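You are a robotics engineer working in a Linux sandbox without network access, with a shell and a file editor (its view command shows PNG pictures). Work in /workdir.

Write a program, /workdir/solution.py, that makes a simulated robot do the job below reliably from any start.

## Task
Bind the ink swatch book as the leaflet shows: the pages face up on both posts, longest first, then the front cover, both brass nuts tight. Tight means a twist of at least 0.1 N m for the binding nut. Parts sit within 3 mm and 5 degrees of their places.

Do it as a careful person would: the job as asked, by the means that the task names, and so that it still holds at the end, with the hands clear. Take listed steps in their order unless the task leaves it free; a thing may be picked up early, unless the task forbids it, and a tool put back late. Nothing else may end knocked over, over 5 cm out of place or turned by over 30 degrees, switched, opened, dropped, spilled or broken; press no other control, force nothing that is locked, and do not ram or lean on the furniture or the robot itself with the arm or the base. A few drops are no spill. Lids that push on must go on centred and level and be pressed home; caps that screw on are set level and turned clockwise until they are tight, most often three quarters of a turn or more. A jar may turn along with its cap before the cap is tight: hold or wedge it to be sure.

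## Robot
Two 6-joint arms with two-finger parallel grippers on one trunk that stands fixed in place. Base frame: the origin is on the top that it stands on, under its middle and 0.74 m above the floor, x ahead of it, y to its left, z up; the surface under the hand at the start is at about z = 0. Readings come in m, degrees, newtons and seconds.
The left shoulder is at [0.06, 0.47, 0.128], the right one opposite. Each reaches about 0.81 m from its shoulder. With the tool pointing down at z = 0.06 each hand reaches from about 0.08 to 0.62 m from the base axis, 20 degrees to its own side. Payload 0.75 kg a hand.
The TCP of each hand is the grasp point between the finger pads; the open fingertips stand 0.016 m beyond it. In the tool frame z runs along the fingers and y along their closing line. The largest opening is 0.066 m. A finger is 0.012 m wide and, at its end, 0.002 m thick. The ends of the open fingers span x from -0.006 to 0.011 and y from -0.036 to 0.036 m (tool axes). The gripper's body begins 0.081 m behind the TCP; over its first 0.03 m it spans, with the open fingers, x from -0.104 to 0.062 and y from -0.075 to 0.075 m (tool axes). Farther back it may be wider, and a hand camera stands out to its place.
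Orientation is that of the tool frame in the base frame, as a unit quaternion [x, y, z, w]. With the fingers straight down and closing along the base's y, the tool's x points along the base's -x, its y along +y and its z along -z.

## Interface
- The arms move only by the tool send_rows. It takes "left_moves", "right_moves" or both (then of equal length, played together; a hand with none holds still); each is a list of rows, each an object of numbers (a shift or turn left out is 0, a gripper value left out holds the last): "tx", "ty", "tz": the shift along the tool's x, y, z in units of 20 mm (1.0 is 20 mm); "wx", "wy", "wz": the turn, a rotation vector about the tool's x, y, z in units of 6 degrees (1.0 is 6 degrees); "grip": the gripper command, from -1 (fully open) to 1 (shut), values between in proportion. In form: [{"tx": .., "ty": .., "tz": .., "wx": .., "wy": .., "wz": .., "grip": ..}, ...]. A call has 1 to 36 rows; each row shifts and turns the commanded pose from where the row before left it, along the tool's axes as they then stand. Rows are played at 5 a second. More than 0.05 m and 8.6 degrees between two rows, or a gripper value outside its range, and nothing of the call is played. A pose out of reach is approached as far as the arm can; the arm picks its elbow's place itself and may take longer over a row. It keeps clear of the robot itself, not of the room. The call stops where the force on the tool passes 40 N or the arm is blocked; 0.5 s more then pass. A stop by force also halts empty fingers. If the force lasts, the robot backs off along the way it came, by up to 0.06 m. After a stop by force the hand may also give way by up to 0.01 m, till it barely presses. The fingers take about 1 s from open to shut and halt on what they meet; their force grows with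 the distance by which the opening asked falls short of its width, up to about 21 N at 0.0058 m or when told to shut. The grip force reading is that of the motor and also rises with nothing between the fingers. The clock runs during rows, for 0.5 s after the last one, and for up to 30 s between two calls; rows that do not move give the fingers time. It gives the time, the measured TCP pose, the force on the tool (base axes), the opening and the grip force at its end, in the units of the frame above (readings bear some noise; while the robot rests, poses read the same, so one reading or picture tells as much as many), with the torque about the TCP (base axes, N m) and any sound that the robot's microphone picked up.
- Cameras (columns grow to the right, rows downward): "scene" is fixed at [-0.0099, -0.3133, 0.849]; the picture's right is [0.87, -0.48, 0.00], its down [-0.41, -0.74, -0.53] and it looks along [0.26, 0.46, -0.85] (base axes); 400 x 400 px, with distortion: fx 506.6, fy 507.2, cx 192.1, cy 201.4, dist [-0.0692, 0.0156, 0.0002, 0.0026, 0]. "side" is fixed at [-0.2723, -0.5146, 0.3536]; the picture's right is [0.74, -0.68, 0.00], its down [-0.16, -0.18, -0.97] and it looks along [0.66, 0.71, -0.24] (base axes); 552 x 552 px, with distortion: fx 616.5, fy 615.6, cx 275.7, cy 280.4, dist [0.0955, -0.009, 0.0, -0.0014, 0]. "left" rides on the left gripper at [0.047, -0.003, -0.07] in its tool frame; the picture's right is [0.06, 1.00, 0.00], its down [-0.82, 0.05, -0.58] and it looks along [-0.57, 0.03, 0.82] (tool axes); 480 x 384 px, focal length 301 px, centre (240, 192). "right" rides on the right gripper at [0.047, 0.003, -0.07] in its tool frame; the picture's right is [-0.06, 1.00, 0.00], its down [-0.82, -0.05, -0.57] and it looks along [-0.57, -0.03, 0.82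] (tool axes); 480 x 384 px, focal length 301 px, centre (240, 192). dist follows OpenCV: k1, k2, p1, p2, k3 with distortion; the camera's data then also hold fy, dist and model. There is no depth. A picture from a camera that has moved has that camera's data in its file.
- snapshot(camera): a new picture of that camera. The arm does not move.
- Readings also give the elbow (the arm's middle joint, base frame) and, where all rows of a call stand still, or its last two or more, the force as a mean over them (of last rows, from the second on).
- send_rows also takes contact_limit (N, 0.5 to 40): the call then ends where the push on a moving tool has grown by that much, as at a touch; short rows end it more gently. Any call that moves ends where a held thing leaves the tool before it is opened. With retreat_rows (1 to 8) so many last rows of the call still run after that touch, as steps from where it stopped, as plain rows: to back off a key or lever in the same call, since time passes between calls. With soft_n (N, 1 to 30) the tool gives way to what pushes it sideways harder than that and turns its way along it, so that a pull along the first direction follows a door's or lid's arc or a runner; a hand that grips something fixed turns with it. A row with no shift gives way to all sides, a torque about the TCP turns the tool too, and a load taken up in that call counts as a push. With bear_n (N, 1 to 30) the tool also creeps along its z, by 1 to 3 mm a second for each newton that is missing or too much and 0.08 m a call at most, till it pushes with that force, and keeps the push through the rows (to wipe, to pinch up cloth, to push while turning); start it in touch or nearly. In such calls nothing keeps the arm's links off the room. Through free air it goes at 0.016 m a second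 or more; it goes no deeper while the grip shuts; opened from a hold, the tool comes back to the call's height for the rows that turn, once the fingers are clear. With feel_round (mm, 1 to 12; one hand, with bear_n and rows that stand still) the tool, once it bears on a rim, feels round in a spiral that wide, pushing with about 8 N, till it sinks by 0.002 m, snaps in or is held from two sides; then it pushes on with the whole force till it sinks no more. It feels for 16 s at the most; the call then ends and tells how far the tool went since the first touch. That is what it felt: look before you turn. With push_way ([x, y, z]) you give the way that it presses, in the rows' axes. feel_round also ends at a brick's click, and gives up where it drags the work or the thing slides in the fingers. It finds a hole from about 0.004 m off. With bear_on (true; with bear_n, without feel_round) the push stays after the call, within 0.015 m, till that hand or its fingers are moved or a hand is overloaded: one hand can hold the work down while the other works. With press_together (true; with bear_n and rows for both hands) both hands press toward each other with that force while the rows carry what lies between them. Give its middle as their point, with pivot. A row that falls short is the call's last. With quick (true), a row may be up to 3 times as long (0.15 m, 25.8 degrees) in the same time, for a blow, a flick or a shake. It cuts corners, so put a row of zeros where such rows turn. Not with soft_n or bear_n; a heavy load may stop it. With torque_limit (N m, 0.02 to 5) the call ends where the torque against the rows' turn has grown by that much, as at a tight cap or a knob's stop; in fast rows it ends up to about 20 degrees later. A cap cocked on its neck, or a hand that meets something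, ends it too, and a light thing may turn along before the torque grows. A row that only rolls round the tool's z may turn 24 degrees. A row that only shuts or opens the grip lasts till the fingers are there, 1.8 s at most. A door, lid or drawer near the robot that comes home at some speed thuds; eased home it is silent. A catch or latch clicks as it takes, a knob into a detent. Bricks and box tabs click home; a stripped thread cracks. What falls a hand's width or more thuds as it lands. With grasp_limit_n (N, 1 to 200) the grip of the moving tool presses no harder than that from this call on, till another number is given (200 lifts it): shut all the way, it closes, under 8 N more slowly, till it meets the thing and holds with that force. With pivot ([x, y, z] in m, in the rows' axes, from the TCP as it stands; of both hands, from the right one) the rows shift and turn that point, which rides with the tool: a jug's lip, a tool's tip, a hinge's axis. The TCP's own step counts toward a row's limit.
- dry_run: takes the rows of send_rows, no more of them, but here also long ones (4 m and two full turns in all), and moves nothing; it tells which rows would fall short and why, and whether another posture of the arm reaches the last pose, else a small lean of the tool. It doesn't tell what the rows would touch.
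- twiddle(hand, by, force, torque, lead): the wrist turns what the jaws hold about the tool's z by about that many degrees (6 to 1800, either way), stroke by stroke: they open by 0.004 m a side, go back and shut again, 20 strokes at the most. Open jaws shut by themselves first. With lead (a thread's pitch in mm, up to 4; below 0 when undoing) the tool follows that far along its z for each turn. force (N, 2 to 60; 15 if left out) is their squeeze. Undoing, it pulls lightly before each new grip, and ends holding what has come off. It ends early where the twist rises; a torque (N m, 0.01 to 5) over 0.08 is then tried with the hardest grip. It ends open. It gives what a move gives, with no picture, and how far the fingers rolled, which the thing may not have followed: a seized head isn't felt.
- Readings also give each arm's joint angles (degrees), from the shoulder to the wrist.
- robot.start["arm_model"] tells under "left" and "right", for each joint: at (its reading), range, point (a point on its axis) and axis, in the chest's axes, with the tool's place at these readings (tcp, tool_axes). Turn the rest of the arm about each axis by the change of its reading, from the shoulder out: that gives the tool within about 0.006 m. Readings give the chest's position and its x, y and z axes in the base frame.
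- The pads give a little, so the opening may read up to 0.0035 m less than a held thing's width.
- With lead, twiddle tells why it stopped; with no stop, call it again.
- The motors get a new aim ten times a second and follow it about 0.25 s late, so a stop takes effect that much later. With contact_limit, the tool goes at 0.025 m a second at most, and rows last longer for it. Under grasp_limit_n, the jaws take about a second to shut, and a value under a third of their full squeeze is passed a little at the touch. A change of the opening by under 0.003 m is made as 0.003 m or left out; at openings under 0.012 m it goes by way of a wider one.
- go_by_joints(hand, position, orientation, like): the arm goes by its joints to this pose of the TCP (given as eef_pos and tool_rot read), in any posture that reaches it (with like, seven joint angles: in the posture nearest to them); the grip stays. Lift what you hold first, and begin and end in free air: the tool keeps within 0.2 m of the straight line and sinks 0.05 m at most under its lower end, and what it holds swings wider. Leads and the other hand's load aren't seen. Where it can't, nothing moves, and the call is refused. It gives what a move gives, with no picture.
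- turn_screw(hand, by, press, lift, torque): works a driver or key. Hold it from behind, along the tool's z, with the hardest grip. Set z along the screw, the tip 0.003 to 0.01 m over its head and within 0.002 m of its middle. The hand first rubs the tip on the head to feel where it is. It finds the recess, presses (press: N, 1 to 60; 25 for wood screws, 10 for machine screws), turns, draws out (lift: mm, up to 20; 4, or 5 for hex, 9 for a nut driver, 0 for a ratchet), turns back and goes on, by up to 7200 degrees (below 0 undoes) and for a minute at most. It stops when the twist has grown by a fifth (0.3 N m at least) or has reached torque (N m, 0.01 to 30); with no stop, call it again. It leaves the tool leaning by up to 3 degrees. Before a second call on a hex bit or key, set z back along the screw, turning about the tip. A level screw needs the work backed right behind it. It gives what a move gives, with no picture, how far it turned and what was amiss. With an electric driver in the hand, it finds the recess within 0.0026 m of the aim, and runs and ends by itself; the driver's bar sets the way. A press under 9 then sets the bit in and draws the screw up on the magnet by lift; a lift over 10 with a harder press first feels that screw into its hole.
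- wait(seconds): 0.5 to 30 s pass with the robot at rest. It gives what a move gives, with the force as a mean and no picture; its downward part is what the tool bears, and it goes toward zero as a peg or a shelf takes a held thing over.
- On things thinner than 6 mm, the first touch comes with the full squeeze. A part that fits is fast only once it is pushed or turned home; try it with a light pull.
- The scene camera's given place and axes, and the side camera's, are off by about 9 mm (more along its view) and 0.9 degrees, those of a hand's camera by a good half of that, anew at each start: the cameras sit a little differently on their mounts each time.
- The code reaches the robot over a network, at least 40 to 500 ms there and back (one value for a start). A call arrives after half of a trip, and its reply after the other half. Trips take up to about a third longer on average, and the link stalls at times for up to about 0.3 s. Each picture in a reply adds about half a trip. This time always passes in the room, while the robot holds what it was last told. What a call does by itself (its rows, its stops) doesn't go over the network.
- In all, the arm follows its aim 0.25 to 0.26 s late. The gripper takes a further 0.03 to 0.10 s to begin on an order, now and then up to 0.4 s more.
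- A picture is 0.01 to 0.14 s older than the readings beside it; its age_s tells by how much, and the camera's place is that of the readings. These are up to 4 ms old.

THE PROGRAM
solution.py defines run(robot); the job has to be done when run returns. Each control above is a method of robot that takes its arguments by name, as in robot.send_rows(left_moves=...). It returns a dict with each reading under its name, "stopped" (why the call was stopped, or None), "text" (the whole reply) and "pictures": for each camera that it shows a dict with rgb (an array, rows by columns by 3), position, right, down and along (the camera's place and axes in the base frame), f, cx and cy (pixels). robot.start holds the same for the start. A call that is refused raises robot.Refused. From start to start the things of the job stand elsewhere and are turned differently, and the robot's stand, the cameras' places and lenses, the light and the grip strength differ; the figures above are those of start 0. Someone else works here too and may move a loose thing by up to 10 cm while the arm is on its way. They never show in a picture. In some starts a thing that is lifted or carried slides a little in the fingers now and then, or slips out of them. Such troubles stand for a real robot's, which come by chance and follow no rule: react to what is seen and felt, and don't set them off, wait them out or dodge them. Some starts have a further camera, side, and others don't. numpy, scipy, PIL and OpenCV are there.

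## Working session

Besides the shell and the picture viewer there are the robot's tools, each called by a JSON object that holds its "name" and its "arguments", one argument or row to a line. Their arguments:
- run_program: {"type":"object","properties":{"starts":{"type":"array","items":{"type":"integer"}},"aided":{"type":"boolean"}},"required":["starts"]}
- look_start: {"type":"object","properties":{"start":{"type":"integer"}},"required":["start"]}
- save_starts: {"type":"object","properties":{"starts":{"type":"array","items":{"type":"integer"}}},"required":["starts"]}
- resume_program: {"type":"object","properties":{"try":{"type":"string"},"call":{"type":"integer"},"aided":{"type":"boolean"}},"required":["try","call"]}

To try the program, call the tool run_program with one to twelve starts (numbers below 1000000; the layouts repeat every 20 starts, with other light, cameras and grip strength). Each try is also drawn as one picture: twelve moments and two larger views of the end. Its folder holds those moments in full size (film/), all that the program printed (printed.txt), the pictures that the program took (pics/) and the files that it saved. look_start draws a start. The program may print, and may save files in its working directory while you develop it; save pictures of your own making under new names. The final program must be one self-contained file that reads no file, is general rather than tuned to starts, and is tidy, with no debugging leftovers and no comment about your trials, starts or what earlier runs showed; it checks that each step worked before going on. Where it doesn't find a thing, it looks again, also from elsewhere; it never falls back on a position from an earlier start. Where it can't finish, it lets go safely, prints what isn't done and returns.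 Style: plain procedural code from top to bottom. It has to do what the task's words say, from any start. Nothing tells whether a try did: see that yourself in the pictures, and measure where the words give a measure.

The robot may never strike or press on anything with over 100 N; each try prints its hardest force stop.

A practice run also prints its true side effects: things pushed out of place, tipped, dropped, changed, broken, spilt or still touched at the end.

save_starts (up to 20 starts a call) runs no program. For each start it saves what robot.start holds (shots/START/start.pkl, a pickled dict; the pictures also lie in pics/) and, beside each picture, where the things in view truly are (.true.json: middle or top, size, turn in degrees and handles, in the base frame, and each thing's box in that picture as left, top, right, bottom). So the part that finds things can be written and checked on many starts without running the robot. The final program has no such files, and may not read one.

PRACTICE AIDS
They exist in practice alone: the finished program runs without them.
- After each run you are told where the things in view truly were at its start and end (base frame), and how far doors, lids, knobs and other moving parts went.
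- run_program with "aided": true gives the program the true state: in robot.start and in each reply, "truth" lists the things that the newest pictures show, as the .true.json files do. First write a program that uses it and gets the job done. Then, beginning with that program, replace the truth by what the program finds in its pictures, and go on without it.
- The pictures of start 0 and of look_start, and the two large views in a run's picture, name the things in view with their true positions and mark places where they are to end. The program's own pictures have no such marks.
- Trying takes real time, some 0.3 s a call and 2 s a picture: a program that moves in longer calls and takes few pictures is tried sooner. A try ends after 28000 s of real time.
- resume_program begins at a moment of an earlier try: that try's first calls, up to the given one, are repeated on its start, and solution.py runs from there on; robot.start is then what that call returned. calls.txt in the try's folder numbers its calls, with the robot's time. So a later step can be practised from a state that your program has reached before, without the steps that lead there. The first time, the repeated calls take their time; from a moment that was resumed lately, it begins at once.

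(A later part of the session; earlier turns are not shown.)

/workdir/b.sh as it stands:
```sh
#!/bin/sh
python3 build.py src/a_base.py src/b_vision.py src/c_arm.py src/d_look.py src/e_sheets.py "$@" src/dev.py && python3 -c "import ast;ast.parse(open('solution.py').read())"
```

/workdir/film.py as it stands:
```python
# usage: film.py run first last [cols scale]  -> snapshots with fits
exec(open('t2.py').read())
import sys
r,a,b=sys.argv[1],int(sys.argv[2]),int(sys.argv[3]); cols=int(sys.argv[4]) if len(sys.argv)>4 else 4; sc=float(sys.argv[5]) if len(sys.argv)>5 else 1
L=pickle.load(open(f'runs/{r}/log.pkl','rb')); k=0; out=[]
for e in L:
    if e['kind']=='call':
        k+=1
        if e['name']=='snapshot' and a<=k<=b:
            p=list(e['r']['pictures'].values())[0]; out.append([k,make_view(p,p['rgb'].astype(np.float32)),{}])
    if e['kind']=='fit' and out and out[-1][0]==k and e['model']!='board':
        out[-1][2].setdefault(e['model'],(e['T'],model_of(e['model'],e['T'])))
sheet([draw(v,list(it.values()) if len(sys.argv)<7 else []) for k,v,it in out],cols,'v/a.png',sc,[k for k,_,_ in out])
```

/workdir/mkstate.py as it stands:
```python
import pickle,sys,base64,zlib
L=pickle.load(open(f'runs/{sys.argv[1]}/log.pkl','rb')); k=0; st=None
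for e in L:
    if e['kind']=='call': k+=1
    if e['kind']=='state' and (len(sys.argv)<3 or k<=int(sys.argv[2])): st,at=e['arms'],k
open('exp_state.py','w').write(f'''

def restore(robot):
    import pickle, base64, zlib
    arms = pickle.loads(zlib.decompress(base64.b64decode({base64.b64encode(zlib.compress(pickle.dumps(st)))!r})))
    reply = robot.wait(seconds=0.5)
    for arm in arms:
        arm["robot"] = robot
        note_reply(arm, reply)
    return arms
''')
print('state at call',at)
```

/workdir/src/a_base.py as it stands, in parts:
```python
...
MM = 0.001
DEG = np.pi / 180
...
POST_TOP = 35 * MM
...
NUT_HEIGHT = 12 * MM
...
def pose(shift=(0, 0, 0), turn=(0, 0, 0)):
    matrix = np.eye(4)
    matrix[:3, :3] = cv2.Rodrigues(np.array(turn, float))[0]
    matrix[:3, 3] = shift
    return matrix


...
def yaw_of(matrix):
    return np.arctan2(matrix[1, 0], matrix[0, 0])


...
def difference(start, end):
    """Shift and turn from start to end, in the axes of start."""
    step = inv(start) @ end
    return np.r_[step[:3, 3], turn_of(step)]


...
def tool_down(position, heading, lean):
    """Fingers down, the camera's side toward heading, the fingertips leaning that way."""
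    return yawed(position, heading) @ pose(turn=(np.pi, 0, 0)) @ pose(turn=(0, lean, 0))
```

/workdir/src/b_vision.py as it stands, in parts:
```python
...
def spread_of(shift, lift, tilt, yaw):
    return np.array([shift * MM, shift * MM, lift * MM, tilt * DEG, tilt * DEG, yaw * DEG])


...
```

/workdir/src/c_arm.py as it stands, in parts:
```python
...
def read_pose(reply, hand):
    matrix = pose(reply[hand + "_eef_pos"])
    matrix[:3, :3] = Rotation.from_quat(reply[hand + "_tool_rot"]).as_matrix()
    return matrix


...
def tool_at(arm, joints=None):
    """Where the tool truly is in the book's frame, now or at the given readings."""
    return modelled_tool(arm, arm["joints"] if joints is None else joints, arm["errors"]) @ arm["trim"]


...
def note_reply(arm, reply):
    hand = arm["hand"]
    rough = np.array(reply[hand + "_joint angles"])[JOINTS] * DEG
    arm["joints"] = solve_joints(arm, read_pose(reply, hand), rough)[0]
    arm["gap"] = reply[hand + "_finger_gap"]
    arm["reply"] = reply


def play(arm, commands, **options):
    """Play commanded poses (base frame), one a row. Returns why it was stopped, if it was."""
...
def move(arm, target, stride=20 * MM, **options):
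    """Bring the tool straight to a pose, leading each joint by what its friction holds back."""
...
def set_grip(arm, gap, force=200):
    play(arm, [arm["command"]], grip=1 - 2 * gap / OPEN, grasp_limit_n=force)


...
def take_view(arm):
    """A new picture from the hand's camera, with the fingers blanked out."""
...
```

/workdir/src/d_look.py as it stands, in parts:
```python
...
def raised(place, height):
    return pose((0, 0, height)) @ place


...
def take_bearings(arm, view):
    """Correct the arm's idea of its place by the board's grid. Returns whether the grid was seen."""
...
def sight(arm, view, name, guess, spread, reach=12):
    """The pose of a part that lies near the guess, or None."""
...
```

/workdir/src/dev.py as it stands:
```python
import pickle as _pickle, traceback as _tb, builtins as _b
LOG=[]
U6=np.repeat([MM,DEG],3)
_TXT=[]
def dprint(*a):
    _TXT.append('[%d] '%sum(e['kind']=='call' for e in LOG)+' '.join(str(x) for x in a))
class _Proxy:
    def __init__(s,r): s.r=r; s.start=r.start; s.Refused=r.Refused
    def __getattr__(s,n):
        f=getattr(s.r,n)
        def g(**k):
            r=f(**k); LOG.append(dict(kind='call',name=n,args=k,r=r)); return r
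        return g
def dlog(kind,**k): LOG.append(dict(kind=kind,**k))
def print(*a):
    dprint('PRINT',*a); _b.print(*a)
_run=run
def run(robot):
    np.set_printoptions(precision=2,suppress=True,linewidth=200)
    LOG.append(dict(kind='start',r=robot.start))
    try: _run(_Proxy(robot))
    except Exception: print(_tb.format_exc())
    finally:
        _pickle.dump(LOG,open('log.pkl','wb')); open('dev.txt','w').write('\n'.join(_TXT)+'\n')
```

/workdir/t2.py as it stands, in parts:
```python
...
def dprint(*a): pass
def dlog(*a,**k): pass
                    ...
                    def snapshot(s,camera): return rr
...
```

{"name": "resume_program", "arguments": {
  "try": "014_start0",
  "call": 545
}}

```text
start 0: the program ran to its end; ended at 702 s after 51 calls; force stops 0; side effects: book nut1 is still touched; picture: runs/016_start0/film.png
truly, at the start (base frame, m): purple swatch page middle [0.318, -0.085, 0.017], turned -88.0 degrees; blue swatch page middle [0.22, 0.345, 0.017], turned -93.0 degrees; green swatch page middle [0.416, -0.085, 0.017], turned -89.0 degrees; yellow swatch page middle [0.416, 0.345, 0.017], turned -87.0 degrees; pink swatch page middle [0.22, -0.085, 0.017], turned -92.0 degrees; red swatch page middle [0.318, 0.345, 0.017], turned -91.0 degrees; front cover middle [0.418, 0.13, 0.017], turned -90.0 degrees; binding nut middle [0.343, 0.175, 0.012], turned 90.0 degrees; binding nut middle [0.343, 0.085, 0.012], turned 90.0 degrees; grey project board middle [0.318, 0.13, 0.008], turned -90.0 degrees; back cover middle [0.258, 0.13, 0.023], turned -90.0 degrees; swatch book leaflet middle [0.584, 0.146, 0.133], turned -90.0 degrees
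truly, at the end (base frame, m): purple swatch page middle [0.258, 0.133, 0.011], turned -90.0 degrees; blue swatch page middle [0.258, 0.138, 0.014], turned -90.0 degrees; green swatch page middle [0.258, 0.142, 0.017], turned -90.0 degrees; yellow swatch page middle [0.257, 0.146, 0.02], turned -90.0 degrees; pink swatch page middle [0.258, 0.15, 0.023], turned -90.0 degrees; red swatch page middle [0.258, 0.154, 0.026], turned -89.0 degrees; front cover middle [0.258, 0.159, 0.029], turned -90.0 degrees; binding nut middle [0.343, 0.175, 0.012], turned 90.0 degrees; binding nut middle [0.274, 0.117, 0.047], turned 88.0 degrees; back cover middle [0.258, 0.13, 0.023], turned -90.0 degrees; grey project board middle [0.318, 0.13, 0.008], turned -90.0 degrees; swatch book leaflet middle [0.584, 0.146, 0.133], turned -90.0 degrees
```

```bash
cd /workdir && grep  "held\|gap" runs/016_start0/dev.txt | cut -c1-150; tail -2 runs/016_start0/calls.txt; head -3 runs/016_start0/calls.txt
```

```text
[14] held [0.94 0.47 4.74]
[15] gap 0.0228
[16] held [-0.29  0.04  4.42]
[18] held [-0.25  0.03  4.35]
[20] held [-0.28  0.02  4.38]
[23] nut off [-0.27 -0.59 16.54 -0.23 -2.13 -0.08] held [-0.25  0.05  4.43] [0.1, -0.5, 1.3]
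[25] nut off [-0.36 -0.78  8.55 -0.61 -1.44 -0.09] held [-0.19  0.02  4.35] [-0.7, 0.5, 0.2]
[27] nut off [ 0.51 -0.59  6.42 -0.66 -1.74 -0.01] held [-0.23  0.03  4.38] [-1.0, -1.2, 1.8]
[29] nut off [-0.24  0.16  2.84 -0.68 -1.76  0.15] held [-0.2   0.04  4.32] [0.5, -0.9, 1.9]
[31] nut off [-0.93  0.61  1.66 -0.6  -1.55  0.07] held [-0.23  0.05  4.37] [-0.8, 0.0, 0.9]
[33] nut off [-0.99  0.07  0.22 -0.84 -1.49 -0.09] held [-0.26  0.05  4.4 ] [-0.9, 1.8, 1.2]
[35] nut off [-0.68 -0.53  0.32 -1.04 -1.27 -0.22] held [-0.21  0.04  4.35] [0.3, 0.8, -1.8]
[37] nut off [-0.46 -0.86  0.97 -1.09 -1.17 -0.12] held [-0.24  0.03  4.4 ] [0.5, 1.4, -2.5]
[39] nut off [ 0.21  0.47  1.32 -0.63 -1.41 -0.26] held [-0.24  0.03  4.4 ] [1.3, -2.0, -2.7]
[41] nut off [ 2.04  0.37  3.09 -0.9  -1.94 -0.13] held [-0.23  0.04  4.4 ] [3.3, -4.0, -1.1]
[43] nut off [ 0.02 -1.22  1.23 -1.21 -1.75 -0.13] held [-0.25  0.03  4.42] [1.7, -2.9, 0.7]
[45] nut off [-0.17 -0.18  1.52 -1.05 -1.5  -0.32] held [-0.25  0.02  4.43] [-1.9, 3.0, -0.2]
[47] nut off [-0.2  -0.09  0.4  -0.9  -1.33 -0.19] held [-0.24  0.02  4.4 ] [-2.7, 3.1, -0.6]
[49] nut off [ 1.52  1.08  0.3  -0.86 -1.84 -0.03] held [-0.24  0.01  4.4 ] [0.9, -1.1, 2.2]
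[51] nut off [ 0.91  0.71 -1.04 -0.88 -1.51 -0.03] held [-0.19  0.03  4.29] [-0.4, 0.0, 6.7]
595 701.3 s send_rows
596 701.5 s snapshot
1 5.1 s send_rows
2 10.2 s send_rows
3 10.5 s snapshot
```

```bash
cd /workdir && python3 mkstate.py 016_start0 && cat > exp_nut2.py <<'EOF'


def st(arms): dlog('state', arms=[{k: (v if not isinstance(v, np.ndarray) else v.copy()) for k, v in a.items() if k not in ('robot', 'reply')} for a in arms])


def run(robot):
    arms = restore(robot)
    arm = arms[0]
    post = pose((93 * MM, 15 * MM, POST_TOP + NUT_HEIGHT))
    def rep(tag):
        view = take_view(arm); take_bearings(arm, view)
        g = post
        p = sight(arm, view, "nut", g, spread_of(4, 4, 0.5, 0.1), 24)
        dprint(tag, 'nut', None if p is None else difference(post, p) / U6, 'tool', tool_at(arm)[:3, 3] / MM, yaw_of(tool_at(arm)) / DEG, arm['reply']['left_ft_force'], arm['reply']['left_torque'], arm['gap'],
               [(t['centre'], t['yaw'], t['tilt']) for t in robot.snapshot(camera='left').get('truth', []) if 'nut' in t['name']])
    rep('before')
    play(arm, [arm['command']] * 3, bear_n=8, feel_round=3)
    dprint(arm['reply']['text'][:600])
    rep('felt')
    for by in (180, 360):
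        r = robot.twiddle(hand='left', by=by, force=12, torque=0.15, lead=0.8)
        note_reply(arm, r); arm['command'] = read_pose(r, 'left')
        dprint(r['text'][:700])
        rep('twiddled')
    st(arms)
EOF
./b.sh exp_state.py exp_nut2.py
```

```text
state at call 51
```

{"name": "resume_program", "arguments": {
  "try": "016_start0",
  "call": 596,
  "aided": true
}}

```text
start 0: the program ran to its end; ended at 751 s after 12 calls; force stops 0; side effects: none; picture: runs/017_start0/film.png
truly, at the start (base frame, m): purple swatch page middle [0.318, -0.085, 0.017], turned -88.0 degrees; blue swatch page middle [0.22, 0.345, 0.017], turned -93.0 degrees; green swatch page middle [0.416, -0.085, 0.017], turned -89.0 degrees; yellow swatch page middle [0.416, 0.345, 0.017], turned -87.0 degrees; pink swatch page middle [0.22, -0.085, 0.017], turned -92.0 degrees; red swatch page middle [0.318, 0.345, 0.017], turned -91.0 degrees; front cover middle [0.418, 0.13, 0.017], turned -90.0 degrees; binding nut middle [0.343, 0.175, 0.012], turned 90.0 degrees; binding nut middle [0.343, 0.085, 0.012], turned 90.0 degrees; grey project board middle [0.318, 0.13, 0.008], turned -90.0 degrees; back cover middle [0.258, 0.13, 0.023], turned -90.0 degrees; swatch book leaflet middle [0.584, 0.146, 0.133], turned -90.0 degrees
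truly, at the end (base frame, m): purple swatch page middle [0.258, 0.134, 0.011], turned -90.0 degrees; blue swatch page middle [0.258, 0.139, 0.014], turned -90.0 degrees; green swatch page middle [0.258, 0.143, 0.017], turned -90.0 degrees; yellow swatch page middle [0.257, 0.146, 0.02], turned -90.0 degrees; pink swatch page middle [0.258, 0.15, 0.023], turned -90.0 degrees; red swatch page middle [0.258, 0.154, 0.026], turned -90.0 degrees; front cover middle [0.257, 0.159, 0.029], turned -90.0 degrees; binding nut middle [0.343, 0.175, 0.012], turned 90.0 degrees; binding nut middle [0.273, 0.119, 0.04], turned -92.0 degrees; back cover middle [0.258, 0.13, 0.023], turned -90.0 degrees; grey project board middle [0.318, 0.13, 0.008], turned -90.0 degrees; swatch book leaflet middle [0.584, 0.146, 0.133], turned -90.0 degrees
```

```bash
cd /workdir && grep -v "grid\|right_\|chest\|elbow" runs/017_start0/dev.txt | cut -c1-400; tail -12 runs/017_start0/calls.txt
```

```text
[2]     see nut 27 1.0 22 22 [ 0.9   0.77 -1.62 -0.34  0.08 -0.  ]
[3] before nut [ 0.9   0.77 -1.62 -0.34  0.08 -0.  ] tool [93.68 15.79 52.22] -19.970045960163603 [-1.6, 1.1, 8.6] [0.14, 0.11, -0.01] 0.0228 [([0.343, 0.175, 0.012], 90.0, 0), ([0.274, 0.118, 0.042], 86.0, 1)]
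[4] clock: 711.3
left_eef_pos: [0.269, 0.1149, 0.0489]
left_tool_rot: [-0.603, 0.797, -0.014, -0.033]
left_ft_force: [-0.2, 1.0, 1.1]
left_mean force: [-0.2, 0.16, 8.72]
left_torque: [-0.05, -0.03, -0.03]
left_finger_gap: 0.0225
left_gripper_force: 11.7
left_joint angles: [57.8, 17.1, 0.0, 102.7, 4.3, 58.4, 129.8]
[5]     see nut 27 1.0 21 21 [-0.11  0.34 -6.16 -0.02 -0.74  0.  ]
[6] felt nut [-0.11  0.34 -6.16 -0.02 -0.74  0.  ] tool [93.59 15.05 40.02] -20.098747000764906 [-0.2, 1.0, 1.1] [-0.05, -0.03, -0.03] 0.0225 [([0.343, 0.175, 0.012], 90.0, 0), ([0.274, 0.118, 0.041], 86.0, 0)]
[7] clock: 721.5
left_eef_pos: [0.2694, 0.1155, 0.0491]
left_tool_rot: [0.796, 0.605, -0.032, 0.012]
left_ft_force: [-1.0, 1.8, 0.5]
left_mean force: [-0.88, 1.76, 0.04]
left_torque: [-0.04, -0.05, 0.06]
left_finger_gap: 0.0357
left_gripper_force: 0.0
left_joint angles: [57.7, 17.1, 0.0, 102.7, 4.1, 58.6, -49.9]
[8]     see nut 14 0.39 12 26 [ 1.81 -0.82 -1.48  0.03  0.2  -0.  ]
[9] twiddled nut None tool [92.94 15.86 40.15] 160.22475342845695 [-1.0, 1.8, 0.5] [-0.04, -0.05, 0.06] 0.0357 [([0.343, 0.175, 0.012], 90.0, 0), ([0.273, 0.119, 0.041], -94.0, 0)]
[10] clock: 750.7
left_eef_pos: [0.2675, 0.1143, 0.0493]
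left_tool_rot: [0.786, 0.617, -0.034, 0.015]
left_ft_force: [0.9, 0.1, -0.4]
left_mean force: [0.41, -0.18, -0.23]
left_torque: [-0.06, -0.04, 0.0]
left_finger_gap: 0.0357
left_gripper_force: 0.1
left_joint angles: [58.0, 16.9, 0.0, 103.0, 4.3, 58.2, -48.1]
[11]     see nut 17 0.47 14 26 [ 0.82 -0.72 -2.18  0.14 -0.11  0.  ]
[12] twiddled nut None tool [94.02 13.78 40.33] 161.93774513640477 [0.9, 0.1, -0.4] [-0.06, -0.04, 0.0] 0.0357 [([0.343, 0.175, 0.012], 90.0, 0), ([0.273, 0.119, 0.04], -92.0, 0)]
597 702.8 s wait
598 703.0 s snapshot
599 703.4 s snapshot
600 711.3 s send_rows
601 711.6 s snapshot
602 711.9 s snapshot
603 721.5 s twiddle
604 721.7 s snapshot
605 722.0 s snapshot
606 750.7 s twiddle
607 750.9 s snapshot
608 751.3 s snapshot
```

```bash
cd /workdir && python3 - <<'EOF'
import pickle
L=pickle.load(open('runs/017_start0/log.pkl','rb'))
for e in L:
    if e['kind']=='call' and e['name'] in('twiddle','send_rows'):
        r=e['r']; print(e['name'],{k:v for k,v in r.items() if k not in('text','pictures') and not k.startswith(('right','left','chest'))}); print('  TEXT',[l for l in r['text'].split('\n') if not l.startswith(('right','left','chest','clock'))])
EOF
python3 film.py 017_start0 0 40 4 1
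```

```text
send_rows {'stopped': 'stopped in row 3 (left hand): it sank and bears again, or is held from two sides; the commanded pose is now the measured one', 'clock': 711.3, 'the left tool went since the first touch': [-0.0002, -0.0006, -0.0078], 'stopped in row 3 (left hand)': 'it sank and bears again, or is held from two sides; the commanded pose is now the measured one', 'truth': [{'name': 'purple swatch page', 'centre': [0.259, 0.133, 0.011], 'size': [0.156, 0.052, 0.003], 'yaw': -90.0, 'tilt': 0, 'foot_top_z': [0.01, 0.013]}, {'name': 'blue swatch page', 'centre': [0.259, 0.138, 0.014], 'size': [0.148, 0.052, 0.003], 'yaw': -90.0, 'tilt': 0, 'foot_top_z': [0.013, 0.016]}, {'name': 'green swatch page', 'centre': [0.259, 0.142, 0.017], 'size': [0.14, 0.052, 0.003], 'yaw': -90.0, 'tilt': 0, 'foot_top_z': [0.016, 0.019]}, {'name': 'yellow swatch page', 'centre': [0.258, 0.145, 0.02], 'size': [0.132, 0.052, 0.003], 'yaw': -90.0, 'tilt': 0, 'foot_top_z': [0.019, 0.022]}, {'name': 'pink swatch page', 'centre': [0.259, 0.149, 0.023], 'size': [0.124, 0.052, 0.003], 'yaw': -90.0, 'tilt': 0, 'foot_top_z': [0.021, 0.024]}, {'name': 'red swatch page', 'centre': [0.259, 0.154, 0.026], 'size': [0.116, 0.052, 0.003], 'yaw': -90.0, 'tilt': 0, 'foot_top_z': [0.024, 0.027]}, {'name': 'front cover', 'centre': [0.259, 0.158, 0.029], 'size': [0.106, 0.052, 0.003], 'yaw': -90.0, 'tilt': 0, 'foot_top_z': [0.027, 0.03]}, {'name': 'binding nut', 'centre': [0.343, 0.175, 0.012], 'size': [0.024, 0.024, 0.012], 'yaw': 90.0, 'tilt': 0, 'foot_top_z': [0.006, 0.018]}, {'name': 'binding nut', 'centre': [0.274, 0.118, 0.041], 'size': [0.024, 0.024, 0.012], 'yaw': 86.0, 'tilt': 0, 'foot_top_z': [0.035, 0.047]}, {'name': 'back cover', 'centre': [0.259, 0.129, 0.023], 'size': [0.164, 0.052, 0.035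], 'yaw': -90.0, 'tilt': 0, 'foot_top_z': [0.006, 0.041]}, {'name': 'grey project board', 'centre': [0.318, 0.13, 0.008], 'size': [0.66, 0.3, 0.015], 'yaw': -90.0, 'tilt': 0, 'foot_top_z': [0.0, 0.015]}, {'name': 'swatch book leaflet', 'centre': [0.584, 0.146, 0.133], 'size': [0.42, 0.193, 0.265], 'yaw': -90.0, 'tilt': 0, 'foot_top_z': [0.0, 0.265]}]}
  TEXT ['the left tool went since the first touch: [-0.0002, -0.0006, -0.0078]', 'stopped in row 3 (left hand): it sank and bears again, or is held from two sides; the commanded pose is now the measured one']
twiddle {'stopped': None, 'clock': 721.5, 'fingers rolled': 180.0, 'strokes': 2, 'truth': [{'name': 'purple swatch page', 'centre': [0.258, 0.133, 0.011], 'size': [0.156, 0.052, 0.003], 'yaw': -90.0, 'tilt': 0, 'foot_top_z': [0.01, 0.013]}, {'name': 'blue swatch page', 'centre': [0.259, 0.138, 0.014], 'size': [0.148, 0.052, 0.003], 'yaw': -90.0, 'tilt': 0, 'foot_top_z': [0.013, 0.016]}, {'name': 'green swatch page', 'centre': [0.258, 0.142, 0.017], 'size': [0.14, 0.052, 0.003], 'yaw': -90.0, 'tilt': 0, 'foot_top_z': [0.016, 0.019]}, {'name': 'yellow swatch page', 'centre': [0.258, 0.145, 0.02], 'size': [0.132, 0.052, 0.003], 'yaw': -90.0, 'tilt': 0, 'foot_top_z': [0.019, 0.022]}, {'name': 'pink swatch page', 'centre': [0.258, 0.149, 0.023], 'size': [0.124, 0.052, 0.003], 'yaw': -90.0, 'tilt': 0, 'foot_top_z': [0.021, 0.025]}, {'name': 'red swatch page', 'centre': [0.258, 0.154, 0.026], 'size': [0.116, 0.052, 0.003], 'yaw': -90.0, 'tilt': 0, 'foot_top_z': [0.024, 0.027]}, {'name': 'front cover', 'centre': [0.258, 0.159, 0.029], 'size': [0.106, 0.052, 0.003], 'yaw': -90.0, 'tilt': 0, 'foot_top_z': [0.027, 0.03]}, {'name': 'binding nut', 'centre': [0.343, 0.175, 0.012], 'size': [0.024, 0.024, 0.012], 'yaw': 90.0, 'tilt':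 0, 'foot_top_z': [0.006, 0.018]}, {'name': 'binding nut', 'centre': [0.273, 0.119, 0.041], 'size': [0.024, 0.024, 0.012], 'yaw': -94.0, 'tilt': 0, 'foot_top_z': [0.035, 0.047]}, {'name': 'back cover', 'centre': [0.258, 0.13, 0.023], 'size': [0.164, 0.052, 0.035], 'yaw': -90.0, 'tilt': 0, 'foot_top_z': [0.006, 0.041]}, {'name': 'grey project board', 'centre': [0.318, 0.13, 0.008], 'size': [0.66, 0.3, 0.015], 'yaw': -90.0, 'tilt': 0, 'foot_top_z': [0.0, 0.015]}, {'name': 'swatch book leaflet', 'centre': [0.584, 0.146, 0.133], 'size': [0.42, 0.193, 0.265], 'yaw': -90.0, 'tilt': 0, 'foot_top_z': [0.0, 0.265]}]}
  TEXT ['fingers rolled: 180.0', 'strokes: 2']
twiddle {'stopped': None, 'clock': 750.7, 'fingers rolled': 360.0, 'strokes': 4, 'truth': [{'name': 'purple swatch page', 'centre': [0.258, 0.134, 0.011], 'size': [0.156, 0.052, 0.003], 'yaw': -90.0, 'tilt': 0, 'foot_top_z': [0.01, 0.013]}, {'name': 'blue swatch page', 'centre': [0.258, 0.139, 0.014], 'size': [0.148, 0.052, 0.003], 'yaw': -90.0, 'tilt': 0, 'foot_top_z': [0.013, 0.016]}, {'name': 'green swatch page', 'centre': [0.258, 0.143, 0.017], 'size': [0.14, 0.052, 0.003], 'yaw': -90.0, 'tilt': 0, 'foot_top_z': [0.016, 0.019]}, {'name': 'yellow swatch page', 'centre': [0.257, 0.146, 0.02], 'size': [0.132, 0.052, 0.003], 'yaw': -90.0, 'tilt': 0, 'foot_top_z': [0.019, 0.022]}, {'name': 'pink swatch page', 'centre': [0.258, 0.15, 0.023], 'size': [0.124, 0.052, 0.003], 'yaw': -90.0, 'tilt': 0, 'foot_top_z': [0.022, 0.025]}, {'name': 'red swatch page', 'centre': [0.258, 0.154, 0.026], 'size': [0.116, 0.052, 0.003], 'yaw': -90.0, 'tilt': 0, 'foot_top_z': [0.024, 0.027]}, {'name': 'front cover', 'centre': [0.257, 0.159, 0.029], 'size': [0.106, 0.052, 0.003], 'yaw': -90.0, 'tilt': 0, 'foot_top_z': [0.027, 0.03]}, {'name': 'binding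 nut', 'centre': [0.343, 0.175, 0.012], 'size': [0.024, 0.024, 0.012], 'yaw': 90.0, 'tilt': 0, 'foot_top_z': [0.006, 0.018]}, {'name': 'binding nut', 'centre': [0.273, 0.119, 0.04], 'size': [0.024, 0.024, 0.012], 'yaw': -92.0, 'tilt': 0, 'foot_top_z': [0.034, 0.046]}, {'name': 'back cover', 'centre': [0.258, 0.13, 0.023], 'size': [0.164, 0.052, 0.035], 'yaw': -90.0, 'tilt': 0, 'foot_top_z': [0.006, 0.041]}, {'name': 'grey project board', 'centre': [0.318, 0.13, 0.008], 'size': [0.66, 0.3, 0.015], 'yaw': -90.0, 'tilt': 0, 'foot_top_z': [0.0, 0.015]}, {'name': 'swatch book leaflet', 'centre': [0.584, 0.146, 0.133], 'size': [0.42, 0.193, 0.265], 'yaw': -90.0, 'tilt': 0, 'foot_top_z': [0.0, 0.265]}]}
  TEXT ['fingers rolled: 360.0', 'strokes: 4']
```

View /workdir/v/a.png

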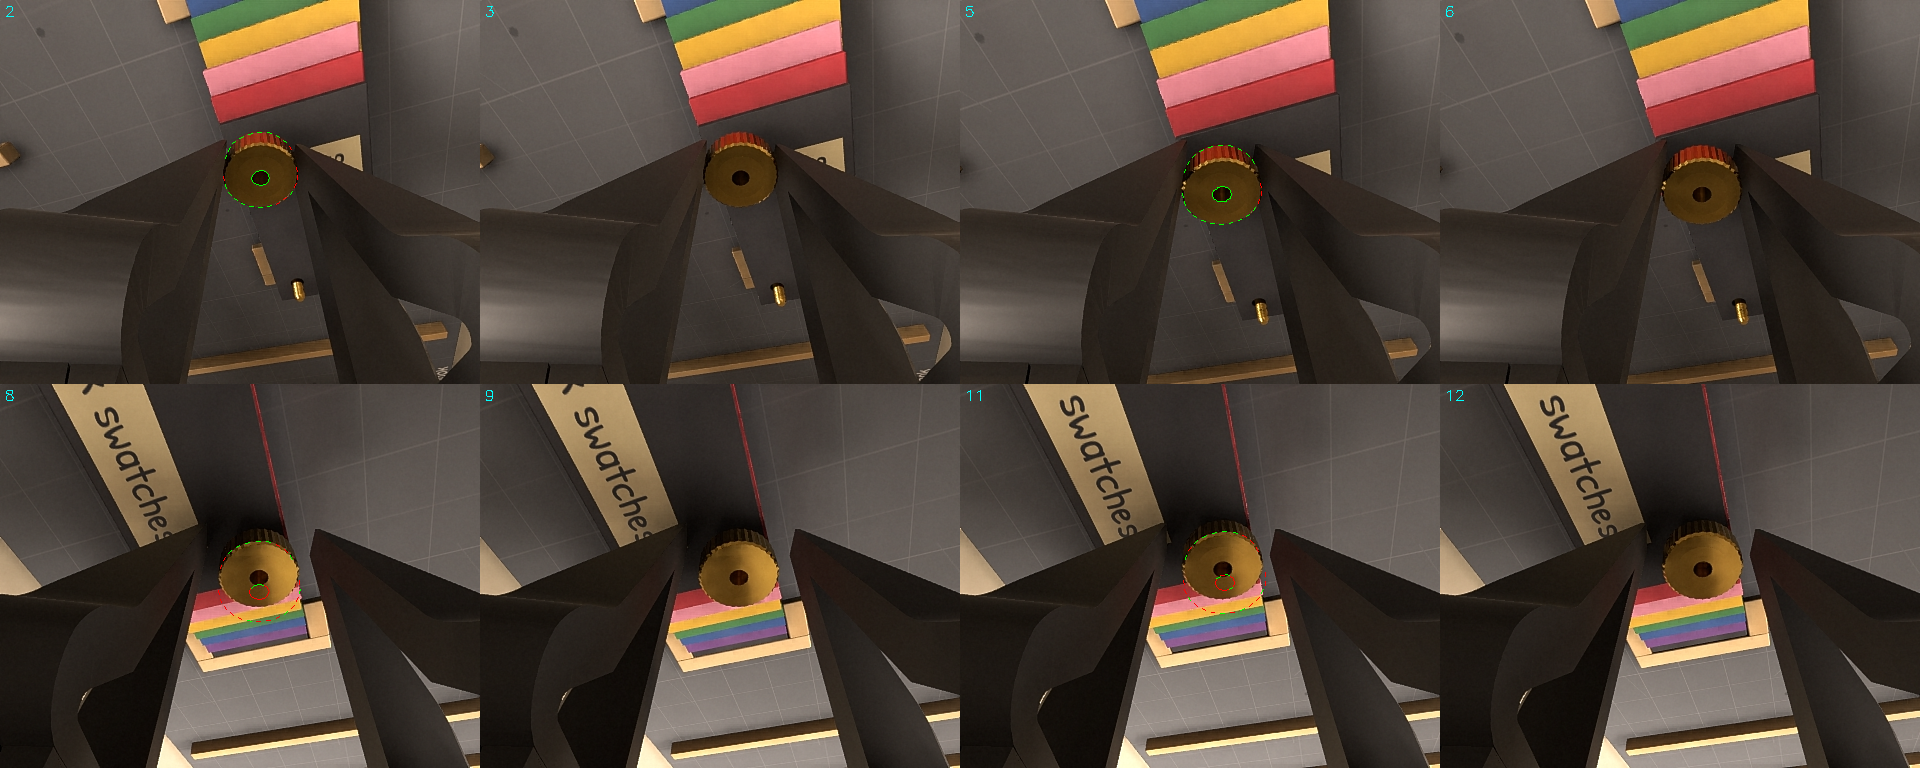

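```bash
cd /workdir && python3 mkstate.py 017_start0 && cat > exp_nut2.py <<'EOF'


def st(arms): dlog('state', arms=[{k: (v if not isinstance(v, np.ndarray) else v.copy()) for k, v in a.items() if k not in ('robot', 'reply')} for a in arms])
def extra(r): return [l for l in r['text'].split('\n') if not l.startswith(('right','left','chest'))]

def run(robot):
    arms = restore(robot)
    arm = arms[0]
    post = pose((93 * MM, 15 * MM, POST_TOP + NUT_HEIGHT))
    G = [raised(post, -7 * MM)]
    def rep(tag):
        view = take_view(arm); take_bearings(arm, view)
        p = sight(arm, view, "nut", G[0], spread_of(0.4, 3, 0.3, 0.1), 10)
        if p is not None: G[0] = pose((93 * MM, 15 * MM, p[2, 3]))
        dprint(tag, 'nut', None if p is None else p[:3, 3] / MM, 'tool', tool_at(arm)[:3, 3] / MM, round(arm['joints'][5] / DEG), arm['reply']['left_ft_force'], arm['reply']['left_torque'], arm['gap'],
               [(t['centre'], t['yaw'], t['tilt']) for t in arm['reply'].get('truth', []) if 'nut' in t['name'] and t['centre'][2] > .02])
    rep('before')
    here = tool_at(arm)
    move(arm, tool_down((93 * MM, 15 * MM, 46 * MM), yaw_of(here), 0), 3 * MM)
    rep('raised')
    for i in range(9):
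        r = robot.twiddle(hand='left', by=360, force=12, torque=0.15, lead=0.8)
        note_reply(arm, r); arm['command'] = read_pose(r, 'left')
        dprint(extra(r))
        rep('twiddled')
        st(arms)
        if r['stopped'] or r['fingers rolled'] < 350: break
EOF
./b.sh exp_state.py exp_nut2.py
```

```text
state at call 12
```

{"name": "resume_program", "arguments": {
  "try": "017_start0",
  "call": 608,
  "aided": true
}}

```text
start 0: the program ran to its end; ended at 962 s after 14 calls; force stops 0; side effects: none; picture: runs/018_start0/film.png
truly, at the start (base frame, m): purple swatch page middle [0.318, -0.085, 0.017], turned -88.0 degrees; blue swatch page middle [0.22, 0.345, 0.017], turned -93.0 degrees; green swatch page middle [0.416, -0.085, 0.017], turned -89.0 degrees; yellow swatch page middle [0.416, 0.345, 0.017], turned -87.0 degrees; pink swatch page middle [0.22, -0.085, 0.017], turned -92.0 degrees; red swatch page middle [0.318, 0.345, 0.017], turned -91.0 degrees; front cover middle [0.418, 0.13, 0.017], turned -90.0 degrees; binding nut middle [0.343, 0.175, 0.012], turned 90.0 degrees; binding nut middle [0.343, 0.085, 0.012], turned 90.0 degrees; grey project board middle [0.318, 0.13, 0.008], turned -90.0 degrees; back cover middle [0.258, 0.13, 0.023], turned -90.0 degrees; swatch book leaflet middle [0.584, 0.146, 0.133], turned -90.0 degrees
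truly, at the end (base frame, m): purple swatch page middle [0.26, 0.131, 0.011], turned -90.0 degrees; blue swatch page middle [0.26, 0.135, 0.014], turned -90.0 degrees; green swatch page middle [0.26, 0.14, 0.017], turned -89.0 degrees; yellow swatch page middle [0.259, 0.143, 0.02], turned -90.0 degrees; pink swatch page middle [0.26, 0.147, 0.023], turned -90.0 degrees; red swatch page middle [0.26, 0.151, 0.026], turned -90.0 degrees; front cover middle [0.259, 0.155, 0.029], turned -90.0 degrees; binding nut middle [0.344, 0.173, 0.012], turned 90.0 degrees; binding nut middle [0.275, 0.116, 0.037], turned 79.0 degrees; back cover middle [0.26, 0.127, 0.023], turned -90.0 degrees; grey project board middle [0.319, 0.128, 0.008], turned -90.0 degrees; swatch book leaflet middle [0.584, 0.146, 0.133], turned -90.0 degrees
```

```bash
cd /workdir && grep -v "grid\|see nut" runs/018_start0/dev.txt | cut -c1-400; tail -3 runs/018_start0/calls.txt
```

```text
[2] before nut [92.9  14.29 39.01] tool [94.   13.67 40.3 ] -48 [-0.7, 0.5, 0.1] [-0.04, -0.05, 0.01] 0.0357 [([0.273, 0.119, 0.04], -92.0, 0)]
[4] raised nut [92.83 14.12 39.21] tool [94.19 14.14 47.19] -48 [0.3, 0.4, -3.9] [-0.05, -0.01, 0.03] 0.0357 [([0.273, 0.119, 0.04], -92.0, 0)]
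[5] ['clock: 809.2', 'fingers rolled: 360.0', 'strokes: 6']
[6] twiddled nut [92.35 14.76 38.86] tool [90.38 15.21 41.91] -117 [-1.1, 2.1, 0.2] [-0.06, -0.02, 0.01] 0.0357 [([0.273, 0.119, 0.039], -131.0, 0)]
[7] ['clock: 856.3', 'fingers rolled: 360.0', 'strokes: 5']
[8] twiddled nut [93.33 14.81 37.73] tool [94.45 18.23 43.35] -116 [0.0, -0.3, -0.1] [0.04, 0.05, 0.05] 0.0657 [([0.274, 0.119, 0.039], -166.0, 0)]
[9] ['clock: 885.4', 'fingers rolled: 360.0', 'strokes: 3']
[10] twiddled nut [92.61 14.29 37.  ] tool [92.46 14.37 40.58] -116 [-0.2, 0.3, -0.1] [-0.04, 0.04, 0.03] 0.0357 [([0.273, 0.119, 0.038], -161.0, 0)]
[11] ['clock: 929.3', 'fingers rolled: 360.0', 'strokes: 4']
[12] twiddled nut [92.31 15.13 36.62] tool [91.99 13.15 40.77] -124 [0.0, -0.7, -0.8] [-0.03, 0.01, 0.03] 0.0555 [([0.273, 0.119, 0.037], 160.0, 0)]
[13] ['clock: 961.9', 'fingers rolled: 154.0', 'strokes: 3', 'stopped: the twist at the wrist rose to the torque asked for']
[14] twiddled nut [93.43 15.07 35.95] tool [92.84 16.47 45.14] -60 [-0.7, 2.8, -0.5] [-0.08, -0.02, -0.04] 0.0564 [([0.275, 0.116, 0.037], 79.0, 0)]
620 929.5 s snapshot
621 961.9 s twiddle
622 962.1 s snapshot
```

```bash
cd /workdir && python3 mkstate.py 018_start0 12 && cat > exp_nut2.py <<'EOF'


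def st(arms): dlog('state', arms=[{k: (v if not isinstance(v, np.ndarray) else v.copy()) for k, v in a.items() if k not in ('robot', 'reply')} for a in arms])
def extra(r): return [l for l in r['text'].split('\n') if not l.startswith(('right','left','chest'))]

def run(robot):
    arms = restore(robot)
    arm = arms[0]
    dprint(arm['range'] / DEG)
    G = [pose((93 * MM, 15 * MM, 36.5 * MM))]
    def rep(tag, look=True):
        p = None
        r = arm['reply']
        if look:
            view = take_view(arm); take_bearings(arm, view)
            p = sight(arm, view, "nut", G[0], spread_of(0.4, 3, 0.3, 0.1), 10)
            r = robot.snapshot(camera='left')
        dprint(tag, 'nut', None if p is None else p[:3, 3] / MM, 'tool', tool_at(arm)[:3, 3] / MM, round(arm['joints'][5] / DEG, 1), arm['reply']['left_ft_force'], arm['reply']['left_torque'], arm['gap'], arm['reply']['left_gripper_force'],
               [(t['centre'], t['yaw'], t['tilt']) for t in r.get('truth', []) if 'nut' in t['name'] and t['centre'][2] > .02], extra(arm['reply'])[1:])
    def roll(by, step=24, **o):
        n = int(np.ceil(abs(by) / step)); c = arm['command']
        return play(arm, [c @ pose(turn=(0, 0, by * DEG * (i + 1) / n)) for i in range(n)], **o)
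    set_grip(arm, 40 * MM)
    roll(-240)
    rep('back')
    for z in (50, 46, 43.5):
        move(arm, tool_down((93 * MM, 15 * MM, z * MM), yaw_of(tool_at(arm)), 0), 3 * MM)
        rep('centre')
    for i in range(3):
        roll(8); rep('free', False)
    set_grip(arm, 0, 200)
    rep('shut')
    for i in range(22):
        roll(10, 5); rep('turn', i % 3 == 2)
    set_grip(arm, 40 * MM)
    rep('open')
EOF
./b.sh exp_state.py exp_nut2.py
```

```text
state at call 12
```

{"name": "resume_program", "arguments": {
  "try": "018_start0",
  "call": 620,
  "aided": true
}}

```text
start 0: the program ran to its end; ended at 979 s after 59 calls; force stops 0; side effects: none; picture: runs/019_start0/film.png
truly, at the start (base frame, m): purple swatch page middle [0.318, -0.085, 0.017], turned -88.0 degrees; blue swatch page middle [0.22, 0.345, 0.017], turned -93.0 degrees; green swatch page middle [0.416, -0.085, 0.017], turned -89.0 degrees; yellow swatch page middle [0.416, 0.345, 0.017], turned -87.0 degrees; pink swatch page middle [0.22, -0.085, 0.017], turned -92.0 degrees; red swatch page middle [0.318, 0.345, 0.017], turned -91.0 degrees; front cover middle [0.418, 0.13, 0.017], turned -90.0 degrees; binding nut middle [0.343, 0.175, 0.012], turned 90.0 degrees; binding nut middle [0.343, 0.085, 0.012], turned 90.0 degrees; grey project board middle [0.318, 0.13, 0.008], turned -90.0 degrees; back cover middle [0.258, 0.13, 0.023], turned -90.0 degrees; swatch book leaflet middle [0.584, 0.146, 0.133], turned -90.0 degrees
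truly, at the end (base frame, m): purple swatch page middle [0.251, 0.13, 0.011], turned -90.0 degrees; blue swatch page middle [0.252, 0.135, 0.014], turned -90.0 degrees; green swatch page middle [0.252, 0.139, 0.017], turned -90.0 degrees; yellow swatch page middle [0.251, 0.143, 0.02], turned -90.0 degrees; pink swatch page middle [0.252, 0.147, 0.023], turned -90.0 degrees; red swatch page middle [0.252, 0.151, 0.026], turned -90.0 degrees; front cover middle [0.251, 0.156, 0.029], turned -90.0 degrees; binding nut middle [0.337, 0.172, 0.012], turned 90.0 degrees; binding nut middle [0.266, 0.116, 0.037], turned 76.0 degrees; back cover middle [0.251, 0.127, 0.023], turned -90.0 degrees; grey project board middle [0.312, 0.127, 0.008], turned -90.0 degrees; swatch book leaflet middle [0.584, 0.146, 0.133], turned -90.0 degrees
```

```bash
cd /workdir && grep -v "grid\|see nut" runs/019_start0/dev.txt | cut -c1-200
```

```text
[1] [[-175.  175.]
 [-104.   70.]
 [   2.  178.]
 [-175.  175.]
 [-105.  126.]
 [-175.  175.]]
[5] back nut [92.24 15.13 36.36] tool [93.32 13.74 41.06] 114.3 [-0.4, -0.6, 0.1] [-0.09, -0.04, -0.04] 0.0396 0.0 [([0.273, 0.119, 0.037], 160.0, 0)] []
[8] centre nut [92.31 15.18 36.33] tool [88.5  13.87 44.74] 115.5 [-1.1, 2.3, -2.3] [-0.07, -0.02, -0.05] 0.0396 0.1 [([0.273, 0.119, 0.037], 160.0, 0)] []
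[11] centre nut [92.15 15.28 36.  ] tool [91.85 14.42 45.78] 115.6 [-0.7, 2.0, -2.1] [0.03, -0.03, -0.06] 0.0396 0.0 [([0.273, 0.119, 0.037], 160.0, 0)] []
[14] centre nut [92.13 15.34 36.06] tool [94.3  14.66 43.3 ] 116.0 [-1.1, 1.3, 1.7] [0.03, 0.05, -0.05] 0.0396 0.1 [([0.273, 0.119, 0.037], 160.0, 0)] []
[15] free nut None tool [94.72 14.83 43.06] 108.3 [-1.1, 1.5, 0.9] [-0.02, 0.01, 0.03] 0.0396 0.1 [([0.273, 0.119, 0.037], 160.0, 0)] []
[16] free nut None tool [94.95 14.64 42.84] 100.0 [-1.5, 1.4, 1.6] [-0.02, -0.04, 0.02] 0.0396 0.1 [([0.273, 0.119, 0.037], 160.0, 0)] []
[17] free nut None tool [95.09 14.58 42.75] 92.1 [0.2, 0.2, 1.2] [0.09, 0.04, 0.06] 0.0396 0.0 [([0.273, 0.119, 0.037], 160.0, 0)] []
[20] shut nut [92.82 15.68 35.89] tool [93.78 13.86 42.63] 92.0 [0.2, 0.1, 3.0] [0.09, 0.07, 0.06] 0.0225 20.8 [([0.274, 0.118, 0.037], 160.0, 0)] []
[21] turn nut None tool [93.43 13.41 42.73] 82.3 [-2.4, 2.1, 3.9] [-0.02, -0.02, 0.08] 0.0225 20.8 [([0.274, 0.118, 0.037], 152.0, 0)] []
[22] turn nut None tool [93.01 13.5  42.75] 72.5 [0.0, 1.1, 2.6] [-0.05, -0.05, 0.1] 0.0225 21.6 [([0.274, 0.118, 0.037], 142.0, 0)] []
[25] turn nut [92.83 15.72 36.11] tool [92.86 13.37 42.73] 62.1 [-2.0, 4.3, 3.4] [-0.13, -0.04, 0.11] 0.0225 21.2 [([0.274, 0.118, 0.037], 132.0, 0)] []
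[26] turn nut None tool [92.45 13.54 42.76] 52.5 [-2.4, 4.2, 3.3] [-0.14, 0.0, 0.13] 0.0225 20.9 [([0.274, 0.118, 0.037], 123.0, 0)] []
[27] turn nut None tool [91.78 13.83 42.59] 42.3 [-2.2, 3.9, 2.3] [-0.08, 0.01, 0.18] 0.0225 20.8 [([0.274, 0.118, 0.037], 113.0, 0)] []
[30] turn nut [93.11 16.06 35.93] tool [92.14 14.23 42.51] 32.0 [0.5, 2.8, 2.0] [0.15, 0.03, 0.11] 0.0225 21.3 [([0.274, 0.118, 0.037], 104.0, 0)] []
[31] turn nut None tool [92.43 14.74 42.64] 22.9 [-1.2, 1.8, 2.9] [0.05, 0.1, 0.17] 0.0225 20.8 [([0.274, 0.118, 0.037], 97.0, 0)] []
[32] turn nut None tool [92.54 15.13 42.64] 12.8 [-2.0, 2.5, 1.6] [0.02, 0.03, 0.24] 0.0225 20.6 [([0.274, 0.118, 0.037], 90.0, 0)] []
[35] turn nut [93.75 15.74 35.79] tool [92.7 14.9 42.4] 2.3 [0.0, 0.4, 4.0] [0.14, 0.06, 0.24] 0.0225 21.1 [([0.274, 0.118, 0.037], 82.0, 0)] []
[36] turn nut None tool [91.91 14.81 42.64] -7.1 [-2.2, 4.5, 2.0] [-0.04, 0.01, 0.27] 0.0228 20.8 [([0.274, 0.118, 0.037], 77.0, 0)] []
[37] turn nut None tool [90.23 15.44 42.49] -17.8 [-1.9, 5.8, 4.3] [-0.06, -0.05, 0.19] 0.0225 21.0 [([0.274, 0.117, 0.037], 77.0, 0)] []
[40] turn nut [93.69 15.38 35.86] tool [89.01 15.2  42.15] -27.4 [0.7, 4.2, 3.2] [0.14, 0.13, 0.1] 0.0225 21.5 [([0.275, 0.116, 0.037], 77.0, 0)] []
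[41] turn nut None tool [89.87 15.7  41.7 ] -37.7 [-0.5, 5.3, 3.5] [0.06, 0.01, 0.22] 0.0225 21.4 [([0.274, 0.116, 0.037], 76.0, 0)] []
[42] turn nut None tool [88.39 17.55 41.73] -47.9 [0.4, 3.6, 3.2] [0.03, -0.01, 0.13] 0.0219 21.1 [([0.274, 0.116, 0.037], 76.0, 0)] []
[45] turn nut [93.5  14.99 35.97] tool [87.84 17.95 42.14] -57.4 [0.4, 5.1, 2.3] [0.04, 0.1, 0.21] 0.0216 20.6 [([0.274, 0.116, 0.037], 76.0, 0)] []
[46] turn nut None tool [87.21 20.16 42.2 ] -67.6 [2.0, 4.5, 4.0] [0.07, 0.07, 0.09] 0.0201 20.8 [([0.274, 0.116, 0.037], 76.0, 0)] []
[47] turn nut None tool [86.42 22.39 42.21] -77.4 [1.8, 4.2, 1.9] [0.14, 0.01, 0.09] 0.0189 21.1 [([0.273, 0.116, 0.037], 76.0, 0)] []
[50] turn nut [93.69 13.93 36.34] tool [86.93 24.47 42.9 ] -87.2 [0.8, 4.5, 1.5] [0.07, -0.02, 0.16] 0.0162 21.1 [([0.272, 0.116, 0.037], 76.0, 1)] []
[51] turn nut None tool [88.58 26.01 43.15] -97.5 [4.3, 0.7, 1.0] [0.11, -0.1, 0.04] 0.0123 21.0 [([0.271, 0.116, 0.037], 76.0, 1)] []
[52] turn nut None tool [89.39 25.42 43.24] -107.7 [0.1, 0.5, -1.0] [-0.04, -0.02, -0.02] 0.0 16.6 [([0.266, 0.116, 0.037], 76.0, 0)] ['stopped in row 2 (left hand): the held thing left the tool; the 
[55] turn nut None tool [89.51 29.43 43.21] -117.2 [0.3, -1.9, 0.0] [0.04, 0.03, 0.06] 0.0 16.1 [([0.266, 0.116, 0.037], 76.0, 0)] []
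[56] turn nut None tool [91.06 30.19 43.23] -127.3 [1.3, -1.4, 0.2] [0.03, -0.01, 0.09] 0.0 16.4 [([0.266, 0.116, 0.037], 76.0, 0)] []
[59] open nut [93.32 14.42 36.46] tool [89.27 31.52 43.34] -127.5 [-1.0, 0.5, -0.3] [-0.03, -0.03, 0.06] 0.0399 0.0 [([0.266, 0.116, 0.037], 76.0, 0)] []
```

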